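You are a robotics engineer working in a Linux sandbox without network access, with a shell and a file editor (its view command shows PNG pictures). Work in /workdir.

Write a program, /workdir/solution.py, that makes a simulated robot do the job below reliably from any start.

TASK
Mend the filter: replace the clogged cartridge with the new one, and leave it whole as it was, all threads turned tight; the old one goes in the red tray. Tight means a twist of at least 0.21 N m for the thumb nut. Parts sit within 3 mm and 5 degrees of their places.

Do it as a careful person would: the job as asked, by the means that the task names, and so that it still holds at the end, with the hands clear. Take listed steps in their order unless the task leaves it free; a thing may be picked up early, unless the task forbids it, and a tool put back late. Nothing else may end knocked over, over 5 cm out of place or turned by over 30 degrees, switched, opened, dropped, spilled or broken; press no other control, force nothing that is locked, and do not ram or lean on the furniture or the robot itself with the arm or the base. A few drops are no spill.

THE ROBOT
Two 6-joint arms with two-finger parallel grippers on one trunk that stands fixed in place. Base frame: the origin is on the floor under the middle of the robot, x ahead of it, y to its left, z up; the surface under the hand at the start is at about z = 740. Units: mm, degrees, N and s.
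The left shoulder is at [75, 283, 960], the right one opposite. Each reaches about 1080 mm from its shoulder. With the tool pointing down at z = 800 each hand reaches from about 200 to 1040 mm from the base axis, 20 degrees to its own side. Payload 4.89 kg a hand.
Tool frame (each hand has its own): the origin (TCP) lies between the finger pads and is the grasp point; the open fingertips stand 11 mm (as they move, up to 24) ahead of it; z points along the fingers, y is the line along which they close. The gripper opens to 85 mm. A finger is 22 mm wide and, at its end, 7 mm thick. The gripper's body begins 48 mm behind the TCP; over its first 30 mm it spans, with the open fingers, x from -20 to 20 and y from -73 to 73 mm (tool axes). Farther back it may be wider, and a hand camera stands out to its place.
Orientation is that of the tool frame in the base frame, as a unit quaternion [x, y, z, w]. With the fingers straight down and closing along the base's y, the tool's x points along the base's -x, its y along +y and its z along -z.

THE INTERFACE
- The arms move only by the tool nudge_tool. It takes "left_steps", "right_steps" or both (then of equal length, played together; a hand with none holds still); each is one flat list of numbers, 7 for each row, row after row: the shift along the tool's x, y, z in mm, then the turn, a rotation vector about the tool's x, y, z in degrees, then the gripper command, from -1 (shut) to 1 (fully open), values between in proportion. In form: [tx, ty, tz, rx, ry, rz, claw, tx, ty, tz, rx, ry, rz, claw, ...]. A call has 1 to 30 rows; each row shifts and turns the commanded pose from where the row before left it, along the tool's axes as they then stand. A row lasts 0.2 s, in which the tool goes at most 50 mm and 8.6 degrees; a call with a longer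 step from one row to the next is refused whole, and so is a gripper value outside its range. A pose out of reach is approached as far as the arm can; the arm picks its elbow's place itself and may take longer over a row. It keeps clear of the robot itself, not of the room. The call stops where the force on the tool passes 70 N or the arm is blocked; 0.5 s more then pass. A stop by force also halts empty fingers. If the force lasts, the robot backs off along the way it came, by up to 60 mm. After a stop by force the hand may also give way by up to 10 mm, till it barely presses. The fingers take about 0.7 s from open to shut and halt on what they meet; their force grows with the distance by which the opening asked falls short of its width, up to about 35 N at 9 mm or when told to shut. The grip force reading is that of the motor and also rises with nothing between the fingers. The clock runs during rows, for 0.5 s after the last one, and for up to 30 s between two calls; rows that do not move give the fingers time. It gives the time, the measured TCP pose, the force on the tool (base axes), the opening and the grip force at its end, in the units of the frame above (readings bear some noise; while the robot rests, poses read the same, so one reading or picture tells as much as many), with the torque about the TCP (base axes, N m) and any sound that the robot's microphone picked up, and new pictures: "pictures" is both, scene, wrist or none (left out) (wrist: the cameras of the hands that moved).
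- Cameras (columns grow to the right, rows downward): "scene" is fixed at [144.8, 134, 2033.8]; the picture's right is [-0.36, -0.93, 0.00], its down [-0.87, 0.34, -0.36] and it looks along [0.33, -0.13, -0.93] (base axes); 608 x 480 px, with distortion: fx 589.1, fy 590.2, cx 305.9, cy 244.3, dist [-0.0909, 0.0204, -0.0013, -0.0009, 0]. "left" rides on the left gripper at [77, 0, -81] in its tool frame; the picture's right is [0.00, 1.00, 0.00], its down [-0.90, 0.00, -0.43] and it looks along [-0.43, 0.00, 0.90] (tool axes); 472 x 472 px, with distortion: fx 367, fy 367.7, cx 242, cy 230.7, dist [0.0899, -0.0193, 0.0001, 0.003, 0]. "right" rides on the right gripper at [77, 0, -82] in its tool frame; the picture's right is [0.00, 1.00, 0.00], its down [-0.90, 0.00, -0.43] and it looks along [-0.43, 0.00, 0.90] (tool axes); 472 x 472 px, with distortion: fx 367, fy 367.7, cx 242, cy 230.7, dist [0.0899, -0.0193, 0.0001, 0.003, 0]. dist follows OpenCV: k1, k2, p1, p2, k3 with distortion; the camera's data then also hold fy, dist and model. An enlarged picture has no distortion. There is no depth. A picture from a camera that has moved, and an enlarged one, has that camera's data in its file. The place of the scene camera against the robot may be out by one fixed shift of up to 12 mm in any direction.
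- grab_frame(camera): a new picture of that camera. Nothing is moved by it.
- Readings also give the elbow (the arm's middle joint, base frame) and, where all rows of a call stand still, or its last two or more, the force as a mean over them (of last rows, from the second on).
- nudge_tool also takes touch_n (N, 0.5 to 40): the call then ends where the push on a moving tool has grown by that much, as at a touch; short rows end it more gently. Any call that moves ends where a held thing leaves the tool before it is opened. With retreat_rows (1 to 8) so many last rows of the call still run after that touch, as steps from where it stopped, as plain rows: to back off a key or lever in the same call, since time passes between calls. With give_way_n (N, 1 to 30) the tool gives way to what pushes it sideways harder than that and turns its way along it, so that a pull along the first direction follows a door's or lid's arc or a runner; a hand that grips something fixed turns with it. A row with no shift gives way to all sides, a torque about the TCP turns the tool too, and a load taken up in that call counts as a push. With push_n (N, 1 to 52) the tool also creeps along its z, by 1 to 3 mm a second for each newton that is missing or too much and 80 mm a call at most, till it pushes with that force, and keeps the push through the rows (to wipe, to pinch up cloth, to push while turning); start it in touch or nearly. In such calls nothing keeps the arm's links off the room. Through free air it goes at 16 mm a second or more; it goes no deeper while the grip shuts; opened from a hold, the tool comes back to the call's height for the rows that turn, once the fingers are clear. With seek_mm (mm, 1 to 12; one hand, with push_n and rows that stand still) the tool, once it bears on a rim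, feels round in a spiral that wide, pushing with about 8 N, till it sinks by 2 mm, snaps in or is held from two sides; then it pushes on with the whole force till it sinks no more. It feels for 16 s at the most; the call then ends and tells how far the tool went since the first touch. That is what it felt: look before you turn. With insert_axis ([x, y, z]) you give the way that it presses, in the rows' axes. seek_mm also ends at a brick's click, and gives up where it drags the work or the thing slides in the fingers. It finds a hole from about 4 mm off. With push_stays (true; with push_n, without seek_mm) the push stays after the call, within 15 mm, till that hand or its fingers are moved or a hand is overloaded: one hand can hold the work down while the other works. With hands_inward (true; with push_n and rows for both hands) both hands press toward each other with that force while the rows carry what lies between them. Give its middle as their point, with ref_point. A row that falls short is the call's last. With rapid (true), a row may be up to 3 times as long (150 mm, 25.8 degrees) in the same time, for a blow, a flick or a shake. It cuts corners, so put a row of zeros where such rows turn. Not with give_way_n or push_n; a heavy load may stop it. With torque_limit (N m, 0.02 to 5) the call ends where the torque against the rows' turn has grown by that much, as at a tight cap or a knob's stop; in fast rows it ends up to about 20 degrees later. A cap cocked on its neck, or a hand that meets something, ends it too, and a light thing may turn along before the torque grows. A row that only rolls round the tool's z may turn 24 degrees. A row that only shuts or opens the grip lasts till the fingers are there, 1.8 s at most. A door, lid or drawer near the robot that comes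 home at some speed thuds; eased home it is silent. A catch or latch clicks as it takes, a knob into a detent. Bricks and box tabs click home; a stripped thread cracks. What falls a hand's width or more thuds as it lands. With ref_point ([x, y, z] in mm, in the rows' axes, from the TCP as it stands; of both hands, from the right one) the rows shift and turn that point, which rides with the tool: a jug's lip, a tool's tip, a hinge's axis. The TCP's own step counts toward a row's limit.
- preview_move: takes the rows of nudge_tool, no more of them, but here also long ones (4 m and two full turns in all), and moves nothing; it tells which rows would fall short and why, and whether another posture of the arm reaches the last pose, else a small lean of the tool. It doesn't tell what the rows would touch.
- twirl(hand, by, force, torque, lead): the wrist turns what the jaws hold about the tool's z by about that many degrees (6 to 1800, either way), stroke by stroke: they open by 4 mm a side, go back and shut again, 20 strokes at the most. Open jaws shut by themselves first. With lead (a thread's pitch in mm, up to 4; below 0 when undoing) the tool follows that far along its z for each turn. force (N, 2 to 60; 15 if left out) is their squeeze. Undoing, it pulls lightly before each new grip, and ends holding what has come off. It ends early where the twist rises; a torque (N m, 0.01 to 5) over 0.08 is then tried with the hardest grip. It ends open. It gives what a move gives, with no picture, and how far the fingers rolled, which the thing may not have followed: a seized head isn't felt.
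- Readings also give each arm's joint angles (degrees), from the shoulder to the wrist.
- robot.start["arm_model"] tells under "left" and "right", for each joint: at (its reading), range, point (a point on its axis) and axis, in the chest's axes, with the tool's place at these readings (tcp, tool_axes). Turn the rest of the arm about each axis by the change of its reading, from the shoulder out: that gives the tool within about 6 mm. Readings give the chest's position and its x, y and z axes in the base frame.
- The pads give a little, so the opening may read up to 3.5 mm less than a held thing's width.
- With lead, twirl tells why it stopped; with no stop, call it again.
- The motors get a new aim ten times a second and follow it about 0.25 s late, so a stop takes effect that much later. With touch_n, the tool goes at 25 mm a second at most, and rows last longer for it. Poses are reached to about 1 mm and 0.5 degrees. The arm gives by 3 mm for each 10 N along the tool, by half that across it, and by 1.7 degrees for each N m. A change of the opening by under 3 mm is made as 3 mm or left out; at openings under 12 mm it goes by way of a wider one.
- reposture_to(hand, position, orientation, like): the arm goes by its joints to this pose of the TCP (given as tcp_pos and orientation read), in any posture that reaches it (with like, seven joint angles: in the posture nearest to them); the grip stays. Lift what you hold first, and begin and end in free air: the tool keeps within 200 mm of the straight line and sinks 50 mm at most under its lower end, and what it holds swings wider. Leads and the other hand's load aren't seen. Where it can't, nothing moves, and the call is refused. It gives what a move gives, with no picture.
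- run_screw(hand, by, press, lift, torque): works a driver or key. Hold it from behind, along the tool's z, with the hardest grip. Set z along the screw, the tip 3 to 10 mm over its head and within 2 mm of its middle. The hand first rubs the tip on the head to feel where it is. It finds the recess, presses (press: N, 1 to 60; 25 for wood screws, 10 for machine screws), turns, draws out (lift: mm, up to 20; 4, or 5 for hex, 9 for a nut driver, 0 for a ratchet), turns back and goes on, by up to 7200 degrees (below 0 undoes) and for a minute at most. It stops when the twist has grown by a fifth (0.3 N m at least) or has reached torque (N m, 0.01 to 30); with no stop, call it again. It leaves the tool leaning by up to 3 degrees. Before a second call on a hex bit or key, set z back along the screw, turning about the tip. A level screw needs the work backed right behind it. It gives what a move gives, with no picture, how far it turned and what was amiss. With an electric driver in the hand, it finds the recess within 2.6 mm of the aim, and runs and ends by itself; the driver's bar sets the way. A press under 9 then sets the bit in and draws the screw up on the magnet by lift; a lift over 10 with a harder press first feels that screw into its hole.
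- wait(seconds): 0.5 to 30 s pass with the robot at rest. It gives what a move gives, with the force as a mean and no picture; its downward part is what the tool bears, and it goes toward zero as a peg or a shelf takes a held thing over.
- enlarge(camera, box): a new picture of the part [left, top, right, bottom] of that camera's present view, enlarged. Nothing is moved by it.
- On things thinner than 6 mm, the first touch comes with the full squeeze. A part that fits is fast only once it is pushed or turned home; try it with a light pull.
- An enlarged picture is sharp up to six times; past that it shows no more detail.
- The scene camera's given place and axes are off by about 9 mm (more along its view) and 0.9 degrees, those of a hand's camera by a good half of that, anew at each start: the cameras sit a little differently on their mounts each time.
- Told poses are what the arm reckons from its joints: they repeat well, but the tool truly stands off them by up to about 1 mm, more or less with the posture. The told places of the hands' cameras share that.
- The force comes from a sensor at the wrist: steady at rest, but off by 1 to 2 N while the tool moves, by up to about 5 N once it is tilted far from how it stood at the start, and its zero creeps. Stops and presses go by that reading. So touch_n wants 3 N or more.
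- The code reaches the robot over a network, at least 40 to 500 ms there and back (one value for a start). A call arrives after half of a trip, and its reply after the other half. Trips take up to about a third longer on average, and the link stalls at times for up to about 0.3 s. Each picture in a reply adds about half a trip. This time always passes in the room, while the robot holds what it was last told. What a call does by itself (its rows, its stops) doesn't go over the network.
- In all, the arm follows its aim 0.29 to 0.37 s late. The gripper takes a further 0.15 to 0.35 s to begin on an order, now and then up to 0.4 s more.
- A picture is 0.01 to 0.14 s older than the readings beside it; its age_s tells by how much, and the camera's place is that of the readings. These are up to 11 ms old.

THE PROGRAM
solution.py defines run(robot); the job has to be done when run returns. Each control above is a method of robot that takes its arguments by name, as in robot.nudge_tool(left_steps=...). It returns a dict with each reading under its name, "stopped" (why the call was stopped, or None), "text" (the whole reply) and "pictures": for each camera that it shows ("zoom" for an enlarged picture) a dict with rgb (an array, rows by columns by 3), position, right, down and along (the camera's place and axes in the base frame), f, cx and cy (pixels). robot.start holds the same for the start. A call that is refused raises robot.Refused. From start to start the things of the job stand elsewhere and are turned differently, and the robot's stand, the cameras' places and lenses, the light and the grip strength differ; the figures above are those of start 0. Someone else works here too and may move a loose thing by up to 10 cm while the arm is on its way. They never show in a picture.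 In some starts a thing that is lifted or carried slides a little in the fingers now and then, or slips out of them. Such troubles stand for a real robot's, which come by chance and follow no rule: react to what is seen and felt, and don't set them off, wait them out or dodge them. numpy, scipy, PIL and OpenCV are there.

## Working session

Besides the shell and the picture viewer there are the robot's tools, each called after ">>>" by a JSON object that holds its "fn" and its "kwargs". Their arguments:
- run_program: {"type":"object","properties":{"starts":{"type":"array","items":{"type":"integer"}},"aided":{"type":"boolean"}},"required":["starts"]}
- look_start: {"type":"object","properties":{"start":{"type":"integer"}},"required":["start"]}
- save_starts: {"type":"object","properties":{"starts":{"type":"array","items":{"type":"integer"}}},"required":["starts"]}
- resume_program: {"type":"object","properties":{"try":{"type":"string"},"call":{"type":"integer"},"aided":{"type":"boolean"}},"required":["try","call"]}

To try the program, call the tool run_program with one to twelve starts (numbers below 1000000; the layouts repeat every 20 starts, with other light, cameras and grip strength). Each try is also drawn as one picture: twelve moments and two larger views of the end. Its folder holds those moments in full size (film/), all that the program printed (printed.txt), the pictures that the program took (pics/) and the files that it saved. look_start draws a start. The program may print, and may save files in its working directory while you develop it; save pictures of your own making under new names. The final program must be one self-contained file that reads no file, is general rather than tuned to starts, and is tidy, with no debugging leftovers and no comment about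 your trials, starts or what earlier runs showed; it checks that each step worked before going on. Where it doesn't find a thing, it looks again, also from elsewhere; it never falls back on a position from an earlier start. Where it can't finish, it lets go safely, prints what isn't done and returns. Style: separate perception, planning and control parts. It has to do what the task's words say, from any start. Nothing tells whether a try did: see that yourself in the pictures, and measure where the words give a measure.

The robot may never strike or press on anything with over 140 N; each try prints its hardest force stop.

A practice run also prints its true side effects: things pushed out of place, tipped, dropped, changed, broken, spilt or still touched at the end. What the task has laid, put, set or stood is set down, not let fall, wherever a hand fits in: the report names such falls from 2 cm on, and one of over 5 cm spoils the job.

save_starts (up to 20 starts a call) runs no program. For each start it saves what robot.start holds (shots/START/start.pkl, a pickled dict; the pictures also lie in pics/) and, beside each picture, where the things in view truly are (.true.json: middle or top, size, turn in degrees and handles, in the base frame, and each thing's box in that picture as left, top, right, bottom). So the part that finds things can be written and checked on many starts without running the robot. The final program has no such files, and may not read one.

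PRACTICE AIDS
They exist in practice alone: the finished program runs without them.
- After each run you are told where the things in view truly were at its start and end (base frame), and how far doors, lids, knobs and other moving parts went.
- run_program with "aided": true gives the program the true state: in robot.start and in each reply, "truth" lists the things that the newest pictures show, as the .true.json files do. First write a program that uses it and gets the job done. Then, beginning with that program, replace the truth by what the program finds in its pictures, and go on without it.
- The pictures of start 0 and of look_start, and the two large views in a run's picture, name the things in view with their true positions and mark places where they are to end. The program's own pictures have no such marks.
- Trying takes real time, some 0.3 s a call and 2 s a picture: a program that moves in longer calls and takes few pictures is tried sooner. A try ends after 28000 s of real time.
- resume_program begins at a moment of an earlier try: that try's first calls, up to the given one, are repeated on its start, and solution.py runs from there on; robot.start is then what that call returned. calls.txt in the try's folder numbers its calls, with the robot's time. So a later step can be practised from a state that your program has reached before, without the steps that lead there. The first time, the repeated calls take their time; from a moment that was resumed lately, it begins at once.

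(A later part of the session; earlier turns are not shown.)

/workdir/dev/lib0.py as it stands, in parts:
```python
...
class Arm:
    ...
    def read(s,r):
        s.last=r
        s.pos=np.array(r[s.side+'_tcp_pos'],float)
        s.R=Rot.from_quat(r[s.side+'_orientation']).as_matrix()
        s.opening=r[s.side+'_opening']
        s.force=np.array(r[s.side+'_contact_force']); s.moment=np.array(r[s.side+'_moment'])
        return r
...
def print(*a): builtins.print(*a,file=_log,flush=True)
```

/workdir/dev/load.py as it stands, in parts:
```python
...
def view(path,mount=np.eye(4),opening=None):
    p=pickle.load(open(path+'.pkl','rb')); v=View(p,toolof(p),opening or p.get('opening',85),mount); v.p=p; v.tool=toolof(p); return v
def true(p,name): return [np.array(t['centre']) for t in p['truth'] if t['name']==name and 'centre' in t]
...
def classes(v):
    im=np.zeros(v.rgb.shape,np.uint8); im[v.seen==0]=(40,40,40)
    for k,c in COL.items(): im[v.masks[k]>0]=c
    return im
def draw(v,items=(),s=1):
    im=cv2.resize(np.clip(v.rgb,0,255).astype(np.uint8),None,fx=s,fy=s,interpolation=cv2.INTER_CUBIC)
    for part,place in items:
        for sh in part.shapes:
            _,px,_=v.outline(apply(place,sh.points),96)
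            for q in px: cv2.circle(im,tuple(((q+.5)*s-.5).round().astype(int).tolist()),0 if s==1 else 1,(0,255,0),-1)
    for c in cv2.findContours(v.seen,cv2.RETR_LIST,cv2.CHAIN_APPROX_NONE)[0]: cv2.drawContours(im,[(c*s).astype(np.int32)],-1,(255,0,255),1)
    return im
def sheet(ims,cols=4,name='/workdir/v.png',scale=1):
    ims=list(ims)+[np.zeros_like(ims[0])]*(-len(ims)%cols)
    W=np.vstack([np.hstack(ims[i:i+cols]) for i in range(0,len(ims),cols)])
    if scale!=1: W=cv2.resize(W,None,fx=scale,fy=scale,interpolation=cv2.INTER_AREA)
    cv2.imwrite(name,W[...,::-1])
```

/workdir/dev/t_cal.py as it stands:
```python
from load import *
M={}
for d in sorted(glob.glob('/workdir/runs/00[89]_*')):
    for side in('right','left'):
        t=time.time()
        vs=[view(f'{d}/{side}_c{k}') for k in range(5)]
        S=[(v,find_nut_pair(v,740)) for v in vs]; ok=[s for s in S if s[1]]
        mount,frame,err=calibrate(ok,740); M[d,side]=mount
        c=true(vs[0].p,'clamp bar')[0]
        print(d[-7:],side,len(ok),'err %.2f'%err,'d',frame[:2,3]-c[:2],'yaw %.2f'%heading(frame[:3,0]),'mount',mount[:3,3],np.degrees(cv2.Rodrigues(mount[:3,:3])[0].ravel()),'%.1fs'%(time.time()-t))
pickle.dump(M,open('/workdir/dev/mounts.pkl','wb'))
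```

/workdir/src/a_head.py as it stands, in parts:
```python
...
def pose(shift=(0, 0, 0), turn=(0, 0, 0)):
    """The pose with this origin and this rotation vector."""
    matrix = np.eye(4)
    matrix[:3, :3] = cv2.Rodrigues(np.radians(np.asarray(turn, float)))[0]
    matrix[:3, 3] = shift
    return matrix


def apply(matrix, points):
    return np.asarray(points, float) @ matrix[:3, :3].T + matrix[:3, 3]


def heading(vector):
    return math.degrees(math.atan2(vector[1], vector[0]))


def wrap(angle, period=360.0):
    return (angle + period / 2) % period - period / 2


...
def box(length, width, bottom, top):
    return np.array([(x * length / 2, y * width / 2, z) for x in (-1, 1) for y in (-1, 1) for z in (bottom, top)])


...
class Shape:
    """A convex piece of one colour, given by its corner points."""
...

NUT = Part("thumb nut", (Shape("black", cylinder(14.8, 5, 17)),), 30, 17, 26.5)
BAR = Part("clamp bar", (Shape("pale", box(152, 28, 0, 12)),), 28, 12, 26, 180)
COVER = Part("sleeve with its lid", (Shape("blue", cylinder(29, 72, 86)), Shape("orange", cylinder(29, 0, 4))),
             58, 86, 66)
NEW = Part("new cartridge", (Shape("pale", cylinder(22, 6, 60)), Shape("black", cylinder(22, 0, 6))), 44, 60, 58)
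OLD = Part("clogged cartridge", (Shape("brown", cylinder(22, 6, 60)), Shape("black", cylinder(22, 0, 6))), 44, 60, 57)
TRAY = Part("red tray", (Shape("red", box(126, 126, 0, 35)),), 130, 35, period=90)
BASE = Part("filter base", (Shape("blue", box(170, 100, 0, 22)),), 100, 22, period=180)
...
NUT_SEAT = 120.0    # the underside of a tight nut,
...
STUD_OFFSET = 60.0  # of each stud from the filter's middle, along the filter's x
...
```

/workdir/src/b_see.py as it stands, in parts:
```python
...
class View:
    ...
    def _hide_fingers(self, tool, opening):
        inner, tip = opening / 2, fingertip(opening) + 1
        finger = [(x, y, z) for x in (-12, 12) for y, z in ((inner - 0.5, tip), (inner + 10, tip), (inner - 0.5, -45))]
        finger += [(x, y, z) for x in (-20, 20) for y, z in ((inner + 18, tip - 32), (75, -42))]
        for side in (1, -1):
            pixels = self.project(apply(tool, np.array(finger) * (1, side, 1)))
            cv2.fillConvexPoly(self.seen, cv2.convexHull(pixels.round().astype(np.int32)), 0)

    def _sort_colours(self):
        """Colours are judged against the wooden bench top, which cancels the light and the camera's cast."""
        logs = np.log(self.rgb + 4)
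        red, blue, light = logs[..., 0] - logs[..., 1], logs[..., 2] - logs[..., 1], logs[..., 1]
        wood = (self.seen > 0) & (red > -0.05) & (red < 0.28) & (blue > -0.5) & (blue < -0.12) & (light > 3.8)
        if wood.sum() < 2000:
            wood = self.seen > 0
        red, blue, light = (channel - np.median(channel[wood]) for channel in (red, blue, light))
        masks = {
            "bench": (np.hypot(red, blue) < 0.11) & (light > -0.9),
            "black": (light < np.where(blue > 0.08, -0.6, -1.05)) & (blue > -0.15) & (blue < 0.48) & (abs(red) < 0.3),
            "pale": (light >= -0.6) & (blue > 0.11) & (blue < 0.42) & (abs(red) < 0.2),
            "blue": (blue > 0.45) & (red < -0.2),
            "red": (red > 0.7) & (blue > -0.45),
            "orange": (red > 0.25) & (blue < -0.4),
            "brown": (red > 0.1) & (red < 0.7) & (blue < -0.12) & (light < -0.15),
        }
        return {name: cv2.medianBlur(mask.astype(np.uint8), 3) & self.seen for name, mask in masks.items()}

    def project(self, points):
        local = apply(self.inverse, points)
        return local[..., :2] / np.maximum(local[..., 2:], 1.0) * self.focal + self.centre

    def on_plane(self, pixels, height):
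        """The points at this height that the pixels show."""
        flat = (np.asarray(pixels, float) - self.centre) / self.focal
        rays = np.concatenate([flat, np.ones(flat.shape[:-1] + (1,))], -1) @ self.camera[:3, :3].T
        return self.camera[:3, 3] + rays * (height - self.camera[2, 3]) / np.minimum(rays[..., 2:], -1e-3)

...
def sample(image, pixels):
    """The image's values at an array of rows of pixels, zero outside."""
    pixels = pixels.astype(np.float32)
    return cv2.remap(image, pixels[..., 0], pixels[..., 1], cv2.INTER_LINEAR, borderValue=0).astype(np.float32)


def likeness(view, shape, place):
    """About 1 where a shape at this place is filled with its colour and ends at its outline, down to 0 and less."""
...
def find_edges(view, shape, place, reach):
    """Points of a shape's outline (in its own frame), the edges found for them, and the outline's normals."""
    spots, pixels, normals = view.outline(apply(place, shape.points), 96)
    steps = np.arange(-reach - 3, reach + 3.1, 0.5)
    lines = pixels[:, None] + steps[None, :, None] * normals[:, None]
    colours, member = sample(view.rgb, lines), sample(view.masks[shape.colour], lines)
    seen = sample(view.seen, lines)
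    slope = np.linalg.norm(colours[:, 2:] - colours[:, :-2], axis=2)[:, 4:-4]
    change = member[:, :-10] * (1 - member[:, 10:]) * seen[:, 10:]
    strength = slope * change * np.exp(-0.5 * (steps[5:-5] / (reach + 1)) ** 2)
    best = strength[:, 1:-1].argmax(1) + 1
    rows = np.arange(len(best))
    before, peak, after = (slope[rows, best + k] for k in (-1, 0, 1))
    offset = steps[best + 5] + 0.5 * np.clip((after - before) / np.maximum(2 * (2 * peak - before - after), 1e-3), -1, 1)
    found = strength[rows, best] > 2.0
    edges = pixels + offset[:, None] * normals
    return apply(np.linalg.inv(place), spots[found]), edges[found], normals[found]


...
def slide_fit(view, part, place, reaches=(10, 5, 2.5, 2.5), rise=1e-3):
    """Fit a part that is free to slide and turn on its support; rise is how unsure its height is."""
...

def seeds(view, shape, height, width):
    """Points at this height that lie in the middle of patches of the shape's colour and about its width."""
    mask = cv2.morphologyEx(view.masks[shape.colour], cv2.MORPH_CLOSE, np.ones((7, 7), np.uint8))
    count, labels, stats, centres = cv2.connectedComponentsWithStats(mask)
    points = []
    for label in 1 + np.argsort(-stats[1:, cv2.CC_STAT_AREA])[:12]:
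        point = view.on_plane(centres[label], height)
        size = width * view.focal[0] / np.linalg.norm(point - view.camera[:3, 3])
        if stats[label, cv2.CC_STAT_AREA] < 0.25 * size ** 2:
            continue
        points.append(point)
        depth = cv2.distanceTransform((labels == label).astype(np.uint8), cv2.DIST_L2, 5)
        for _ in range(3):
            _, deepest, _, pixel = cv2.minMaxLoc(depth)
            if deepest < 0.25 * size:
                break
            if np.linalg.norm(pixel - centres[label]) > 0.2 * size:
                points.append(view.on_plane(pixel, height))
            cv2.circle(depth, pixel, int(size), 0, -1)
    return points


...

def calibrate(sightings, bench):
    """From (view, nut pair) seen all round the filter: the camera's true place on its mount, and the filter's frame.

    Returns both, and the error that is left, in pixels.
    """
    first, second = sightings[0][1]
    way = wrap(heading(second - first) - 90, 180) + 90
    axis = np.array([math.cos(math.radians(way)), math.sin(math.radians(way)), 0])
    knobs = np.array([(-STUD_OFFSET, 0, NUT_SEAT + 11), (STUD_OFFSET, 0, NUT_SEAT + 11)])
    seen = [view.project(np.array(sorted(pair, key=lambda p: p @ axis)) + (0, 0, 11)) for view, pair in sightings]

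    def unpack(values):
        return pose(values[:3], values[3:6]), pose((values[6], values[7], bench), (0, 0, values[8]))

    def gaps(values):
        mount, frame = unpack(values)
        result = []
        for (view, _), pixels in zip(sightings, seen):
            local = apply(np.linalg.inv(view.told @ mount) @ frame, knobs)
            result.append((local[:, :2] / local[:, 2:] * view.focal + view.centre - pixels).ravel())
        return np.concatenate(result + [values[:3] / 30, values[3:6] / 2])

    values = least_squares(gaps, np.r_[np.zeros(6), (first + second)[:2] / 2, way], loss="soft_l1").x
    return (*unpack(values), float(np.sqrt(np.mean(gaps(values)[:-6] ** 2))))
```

View /workdir/v.png

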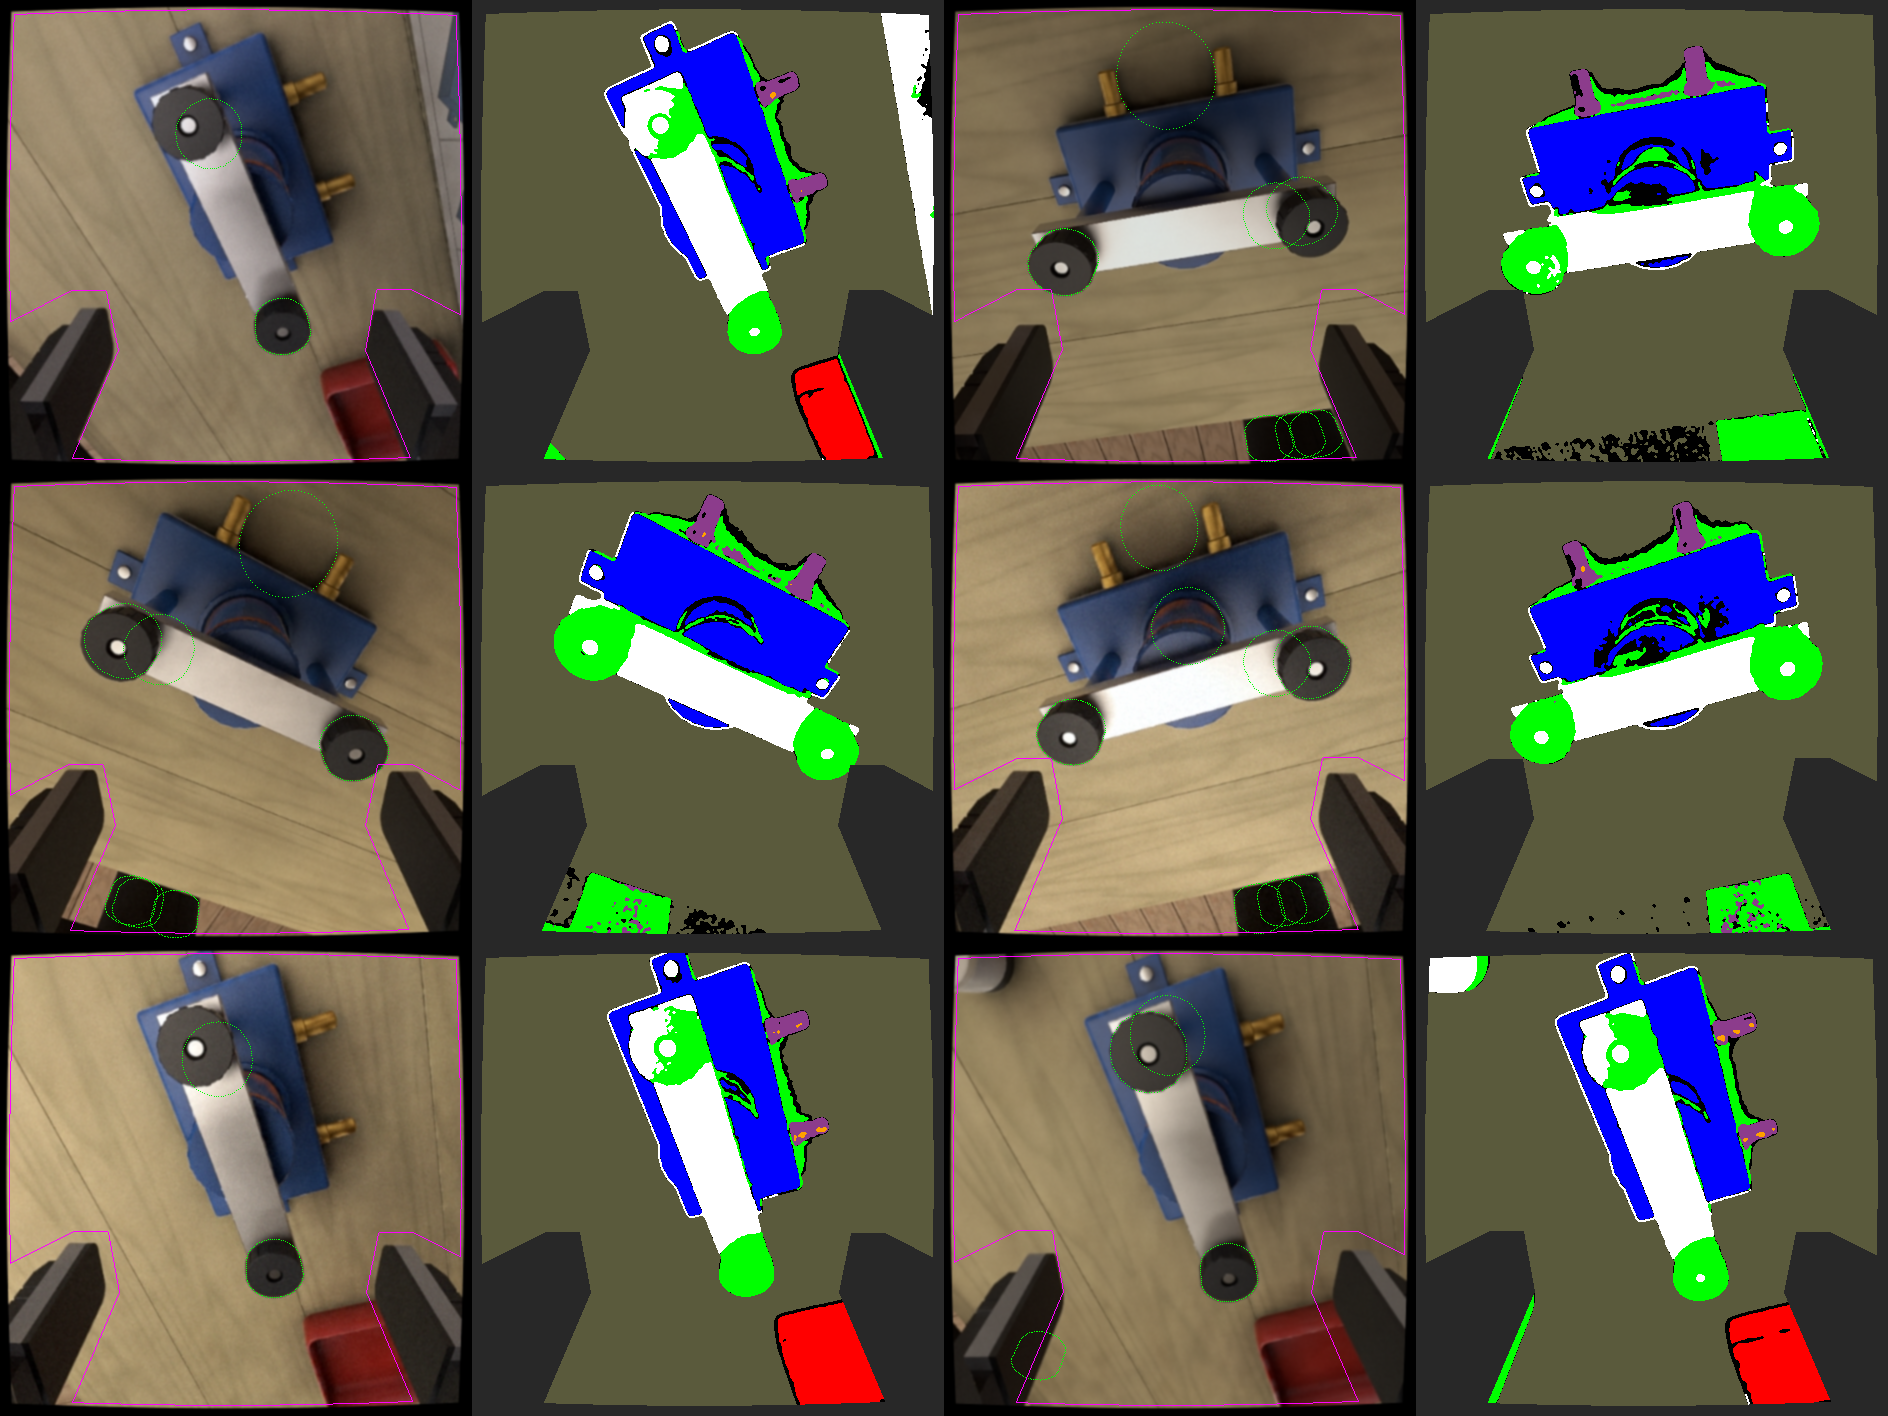

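```bash
cd /workdir && python3 - <<'E'
s=open('src/b_see.py').read()
s=s.replace('''        finger += [(x, y, z) for x in (-20, 20) for y, z in ((inner + 18, tip - 32), (75, -42))]
''','''        finger += [(x, y, z) for x in (-12, 12) for y, z in ((inner + 17, tip - 22), (75, -45))]
''')
s=s.replace('''"black": (light < np.where(blue > 0.08, -0.6, -1.05))''','''"black": (light < np.where(blue > 0.1, -0.4, -1.05))''')
s=s.replace('''            "blue": (blue''','''            "steel": (blue > 0.1) & (blue < 0.45) & (red > -0.25) & (red < 0.45),
            "blue": (blue''')
s=s.replace("change = member[:, :-10] * (1 - member[:, 10:]) * seen[:, 10:]","change = member[:, :-10] * (1 - 0.75 * member[:, 10:]) * seen[:, 10:]")
a=s.index('def seeds('); b=s.index('def calibrate(')
s=s[:a]+'''def matches(view, shape, rests, cell=3.0):
    """Rough places where the shape, in one of these postures, may be: a list of (response, place).

    Seen from above, a thing's footprint is where its colour shows at both its lower and its upper end.
    """
    heights = apply(rests[0], shape.points)[:, 2]
    low, high = np.interp((0.15, 0.85), (0, 1), (heights.min(), heights.max()))
    steps = np.arange(-130, 131) * cell
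    grid = view.on_plane(view.centre, 0.5 * (low + high)) * (1, 1, 0) + np.dstack(np.meshgrid(steps, steps, [0.0]))
    pixels = [view.project(grid + (0, 0, height)) for height in (low, high)]
    shows = [sample(view.masks[shape.colour], p) + 0.5 * (1 - sample(view.seen, p)) for p in pixels]
    plan = np.minimum(*shows)
    result = []
    for rest in rests:
        corners = (apply(rest, shape.points) - rest[:3, 3])[:, :2] / cell
        half = int(abs(corners).max()) + 4
        body = np.zeros((2 * half + 1, 2 * half + 1), np.uint8)
        cv2.fillConvexPoly(body, cv2.convexHull((corners + half).round().astype(np.int32)), 1)
        border = cv2.dilate(body, np.ones((7, 7), np.uint8)) - body
        response = cv2.filter2D(plan, -1, (body / body.sum() - border / border.sum()).astype(np.float32))
        for _ in range(4):
            _, peak, _, (column, row) = cv2.minMaxLoc(response)
            if peak < 0.3:
                break
            result.append((peak, pose(grid[row, column]) @ rest))
            cv2.circle(response, (column, row), half - 3, 0, -1)
    return sorted(result, key=lambda match: -match[0])


def locate(view, part, rests, rise=1e-3):
    """Where the part is seen in one of these postures: a list of (score, place), the best first."""
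    found = []
    for _, rough in matches(view, part.shapes[0], rests)[:6]:
        place, support = slide_fit(view, part, rough, rise=rise)
        score = 0.5 * (support + likeness(view, part.shapes[0], place))
        if score > 0.55:
            found.append((score, place))
    return sorted(found, key=lambda item: -item[0])


def find_nut_pair(view, bench):
    """The places of the two nuts on the filter, as this picture alone shows them, or None."""
    nuts = [(score, place[:3, 3]) for score, place in locate(view, NUT, [pose((0, 0, bench + NUT_SEAT))], rise=5)]
    pairs = [(a[0] + b[0], a[1], b[1]) for k, a in enumerate(nuts) for b in nuts[:k]
             if abs(np.linalg.norm(a[1] - b[1]) - 2 * STUD_OFFSET) < 15]
    return max(pairs, key=lambda pair: pair[0])[1:] if pairs else None


'''+s[b:]
open('src/b_see.py','w').write(s)
s=open('src/a_head.py').read()
s=s.replace('Shape("pale", box(152','Shape("steel", box(152')
open('src/a_head.py','w').write(s)
E
python3 dev/t_cal.py | awk '{print $1,$2,$3,$5,$7,$8,$9,$10,$11}' | column -c 200
cat > dev/t2.py <<'E'
from load import *
ims=[]
M=pickle.load(open('/workdir/dev/mounts.pkl','rb'))
R=[]
for d in sorted(glob.glob('/workdir/runs/00[89]_*')):
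    for side in('right','left'):
        _,frame,_=calibrate([s for s in [(v,find_nut_pair(v,740)) for v in [view(f'{d}/{side}_c{k}') for k in range(5)]] if s[1]],740)
        for k in range(5):
            v=view(f'{d}/{side}_c{k}',M[d,side])
            L=locate(v,NUT,[pose((0,0,860))],rise=20)
            for y in(-60,60):
                t=apply(frame,(y,0,120)); c=[(s,p) for s,p in L if np.linalg.norm(p[:2,3]-t[:2])<10]
                if c: R.append([k,c[0][0],*(c[0][1][:3,3]-t),np.linalg.norm(v.camera[:3,3]-t)])
                else: print('miss',d,side,k)
            for s,p in L:
                if min(np.linalg.norm(p[:2,3]-apply(frame,(y,0,120))[:2]) for y in(-60,60))>10: print('false',d[-7:],side,k,round(s,2),p[:3,3])
R=np.array(R)
for k in range(5): print(k,np.percentile(R[R[:,0]==k,1],[0,10,50]),R[R[:,0]==k,2:].mean(0),R[R[:,0]==k,2:].std(0))
E
python3 dev/t2.py
```

```text
false _start1 right 0 0.79 [ 763.71 -255.5   778.35]
false _start6 right 0 0.98 [957.55  19.17 766.8 ]
false _start6 right 0 0.97 [957.47  19.19 766.9 ]
false _start6 left 0 0.98 [953.78  25.   773.94]
false _start6 left 0 0.97 [953.25  25.08 774.36]
false _start9 left 0 0.82 [968.46 125.03 770.16]
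false _start9 left 0 0.8 [966.1  124.38 771.82]
false start18 right 0 1.0 [932.51 -69.59 771.06]
false start18 right 3 0.99 [924.38 -79.91 792.57]
false start18 left 0 1.0 [932.49 -70.98 772.53]
false start18 left 0 1.0 [932.66 -70.98 772.41]
false start19 right 0 1.0 [839.21  -2.57 774.7 ]
false start19 right 0 1.0 [839.39  -2.58 774.58]
false start19 left 0 1.0 [830.42  -8.49 782.36]
false start19 left 0 1.0 [829.96  -8.49 782.69]
0 [0.89 0.92 0.94] [ -0.55  -0.02   1.61 251.07] [0.26 0.48 0.72 5.54]
1 [0.77 0.84 0.88] [  1.59   0.01   3.41 196.86] [0.43 1.57 0.84 8.75]
2 [0.8  0.85 0.89] [ -0.33   0.01   2.35 195.83] [ 0.2   1.21  1.04 22.86]
3 [0.78 0.85 0.9 ] [ -0.61  -0.03   1.38 197.02] [0.23 0.49 0.48 8.83]
4 [0.79 0.83 0.9 ] [  0.41   0.52   3.02 195.8 ] [ 0.26  1.66  1.29 22.94]bash: column: command not found
```

```bash
cd /workdir && sed -i 's/cylinder(14.8, 5, 17)/cylinder(15, 5, 17)/' src/a_head.py && python3 dev/t_cal.py | awk '{printf "%s %s n%s e%s  ",$1,substr($2,1,1),$3,$5; if(NR%6==0) print ""}'; python3 dev/t2.py | grep -v false
cat > dev/t3.py <<'E'
from load import *
M=pickle.load(open('/workdir/dev/mounts.pkl','rb'))
ims=[]
yaws=lambda period,step: [pose((0,0,740),(0,0,a)) for a in np.arange(0,period,step)]
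for d in sorted(glob.glob('/workdir/runs/00[89]_*')):
    out=[d[-7:]]
    t0=time.time()
    v=view(f'{d}/tray',M[d,'right']); L=locate(v,TRAY,yaws(90,15)); out+=['tray',round(L[0][0],2),L[0][1][:2,3]-true(v.p,'red tray')[0][:2],round(wrap(heading(L[0][1][:3,0]),90))]
    v=view(f'{d}/right_c0'); L=locate(v,BASE,yaws(180,15)); out+=['base']+([round(L[0][0],2),L[0][1][:2,3]-true(v.p,'clamp bar')[0][:2]] if L else [None])
    for n in('new_hi','new_lo0'):
        try: v=view(f'{d}/{n}',M[d,'left'])
        except: continue
        L=locate(v,NEW,[pose((0,0,740))]); out+=[n]+([round(L[0][0],2),L[0][1][:2,3]-true(v.p,'new cartridge')[0][:2],[round(s,2) for s,p in L[1:] if np.linalg.norm(p[:2,3]-L[0][1][:2,3])>10]] if L else [None])
        if n=='new_lo0':
            pl,s=slide_fit(v,NEW,L[0][1],rise=10); out+=['z',round(pl[2,3]-740,1)]
            if len(ims)<4: ims.append(draw(v,[(NEW,L[0][1])]))
    print(*out,'%.1fs'%(time.time()-t0))
for n,o,parts in(('bar2',46,(BAR,NUT)),('sl3',80,(BAR,NUT,COVER)),('c4',64,(OLD,COVER,TRAY)),('sl2',58,())):
    v=view('/workdir/runs/006_start0/'+n,opening=o); it=[]
    for part in parts:
        L=locate(v,part,yaws(part.period or 1,10),rise=5); print(n,part.name,[(round(s,2),p[:3,3].round(1).tolist()) for s,p in L]); it+=[(part,p) for s,p in L]
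    ims+=[draw(v,it),classes(v)]
sheet(ims)
E
python3 dev/t3.py
```

```text
_start1 r n5 e0.23  _start1 l n5 e0.23  start10 r n5 e0.20  start10 l n5 e0.22  start11 r n5 e0.20  start11 l n5 e0.22  
start12 r n5 e0.32  start12 l n5 e0.19  _start2 r n5 e0.25  _start2 l n5 e0.13  _start3 r n5 e0.22  _start3 l n5 e0.17  
_start4 r n5 e0.20  _start4 l n5 e0.19  _start5 r n5 e0.18  _start5 l n5 e0.18  _start6 r n5 e0.20  _start6 l n5 e0.20  
_start7 r n5 e0.25  _start7 l n5 e0.15  _start8 r n5 e0.29  _start8 l n5 e0.25  _start9 r n5 e0.27  _start9 l n5 e0.25  
start13 r n5 e0.23  start13 l n5 e0.24  start14 r n5 e0.12  start14 l n5 e0.21  start15 r n5 e0.18  start15 l n5 e0.20  
start16 r n5 e0.19  start16 l n5 e0.21  start17 r n5 e0.32  start17 l n5 e0.10  start18 r n5 e0.18  start18 l n5 e0.22  
start19 r n5 e0.24  start19 l n5 e0.16  start20 r n5 e0.29  start20 l n5 e0.26  start21 r n5 e0.27  start21 l n5 e0.24  
start22 r n5 e0.17  start22 l n5 e0.24  start23 r n5 e0.17  start23 l n5 e0.10  start24 r n5 e0.35  start24 l n5 e0.23  
0 [0.88 0.92 0.95] [  0.35  -0.01  -1.04 251.04] [0.27 0.36 0.72 5.54]
1 [0.76 0.84 0.88] [  0.68   0.02   1.4  196.84] [0.42 0.79 0.83 8.75]
2 [0.81 0.86 0.9 ] [ -0.06   0.     0.33 195.8 ] [ 0.16  0.62  0.91 22.87]
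3 [0.78 0.85 0.9 ] [  0.24  -0.02  -0.5  196.99] [0.22 0.39 0.45 8.83]
4 [0.8  0.84 0.9 ] [  0.14   0.45   1.04 195.77] [ 0.21  0.81  1.17 22.94]
_start1 tray 0.86 [2.44 0.04] -1 base None new_hi 1.0 [-0.04  0.35] [] 0.2s
start10 tray 0.85 [ 1.84 -1.36] 0 base None new_hi 0.99 [-0.08 -0.19] [] 0.2s
start11 tray 0.86 [ 2.47 -0.37] -1 base None new_hi 1.0 [ 2.18 -0.76] [] 0.2s
start12 tray 0.82 [0.06 0.45] 0 base None new_hi 0.99 [0.98 0.56] [] 0.2s
_start2 tray 0.86 [-0.2  2. ] 0 base None new_hi 0.99 [-0.09  0.75] [] 0.2s
_start3 tray 0.81 [ 0.94 -1.61] 0 base None new_hi 1.0 [-0.67  0.78] [] 0.2s
_start4 tray 0.83 [ 1.5  -0.92] 0 base None new_hi 0.98 [ 0.71 -0.76] [] 0.2s
_start5 tray 0.81 [-0.24 -0.22] 0 base None new_hi 1.0 [-0.79 -0.22] [] 0.2s
_start6 tray 0.82 [0.79 0.23] 0 base None new_hi 0.99 [0.2  1.11] [] 0.2s
_start7 tray 0.8 [1.69 0.68] 0 base None new_hi 1.0 [0.77 0.52] [] 0.2s
_start8 tray 0.85 [ 0.52 -1.03] 0 base None new_hi 0.97 [ 0.18 -0.04] [] 0.2s
_start9 tray 0.85 [3.11 0.19] -1 base None new_hi 1.0 [-0.92 -1.15] [] 0.2s
start13 tray 0.87 [ 1.89 -0.98] 0 base None new_hi 1.0 [-0.46 -0.2 ] [] new_lo0 0.97 [-1.08  0.41] [] z -1.6 0.2s
start14 tray 0.85 [0.96 1.33] 1 base None new_hi 0.98 [-0.45  1.07] [] new_lo0 0.95 [-0.47  0.61] [] z -1.3 0.2s
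start15 tray 0.87 [ 2.14 -1.18] -1 base None new_hi 1.0 [-0.53 -1.07] [] new_lo0 0.95 [-0.71 -0.77] [] z -1.6 0.2s
start16 tray 0.81 [ 1.87 -0.84] 0 base None new_hi 0.99 [-0.02 -0.22] [] new_lo0 0.93 [-0.41 -0.31] [] z -1.5 0.2s
start17 tray 0.81 [ 2.22 -1.02] 0 base None new_hi 0.99 [ 1.86 -0.28] [] new_lo0 1.01 [ 1.59 -0.06] [] z -1.6 0.2s
start18 tray 0.81 [ 1.02 -0.42] -1 base None new_hi 0.99 [-0.37  0.39] [] new_lo0 0.95 [-0.24  0.08] [] z -1.3 0.2s
start19 tray 0.86 [0.94 0.67] 1 base None new_hi 1.0 [-1.02 -0.45] [] new_lo0 0.9 [-1.57 -0.1 ] [] z -1.8 0.3s
start20 tray 0.88 [ 2.48 -0.11] 0 base None new_hi 0.97 [1.58 0.12] [] new_lo0 0.94 [1.36 0.08] [] z -1.0 0.2s
start21 tray 0.86 [ 1.14 -0.19] -1 base None new_hi 0.98 [-0.85  0.73] [] new_lo0 0.9 [-0.78  1.12] [] z -2.4 0.2s
start22 tray 0.84 [ 0.32 -0.3 ] 0 base None new_hi 1.0 [ 0.69 -1.15] [] new_lo0 0.92 [ 0.34 -0.63] [] z -2.0 0.3s
start23 tray 0.87 [0.7 1.1] 0 base None new_hi 1.0 [-0.13  0.5 ] [] new_lo0 0.98 [-0.24  0.03] [] z -0.9 0.2s
start24 tray 0.87 [2.59 0.8 ] 0 base None new_hi 1.0 [ 1.07 -0.76] [] new_lo0 1.02 [ 1.04 -0.65] [] z -0.8 0.3s
bar2 clamp bar [(np.float64(1.0), [416.8, -101.0, 736.8]), (np.float64(1.0), [416.8, -101.1, 736.8]), (np.float64(1.0), [416.8, -101.0, 736.7])]
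bar2 thumb nut [(np.float64(0.99), [477.1, -140.5, 740.3]), (np.float64(0.97), [476.8, -81.9, 739.9])]
sl3 clamp bar [(np.float64(0.97), [410.6, -88.6, 725.4]), (np.float64(0.96), [410.6, -88.6, 725.4]), (np.float64(0.96), [410.6, -88.6, 725.5]), (np.float64(0.66), [641.9, 6.1, 739.9]), (np.float64(0.55), [407.5, -19.1, 717.9])]
sl3 thumb nut [(np.float64(0.98), [477.2, -140.1, 738.6]), (np.float64(0.96), [476.9, -82.0, 739.4])]
sl3 sleeve with its lid [(np.float64(0.98), [496.0, -231.4, 737.7])]
c4 clogged cartridge [(np.float64(0.93), [632.1, -250.1, 739.2])]
c4 sleeve with its lid []
c4 red tray [(np.float64(0.68), [632.2, -252.0, 741.0]), (np.float64(0.66), [632.1, -252.0, 741.0]), (np.float64(0.66), [632.2, -251.9, 741.2])]
```

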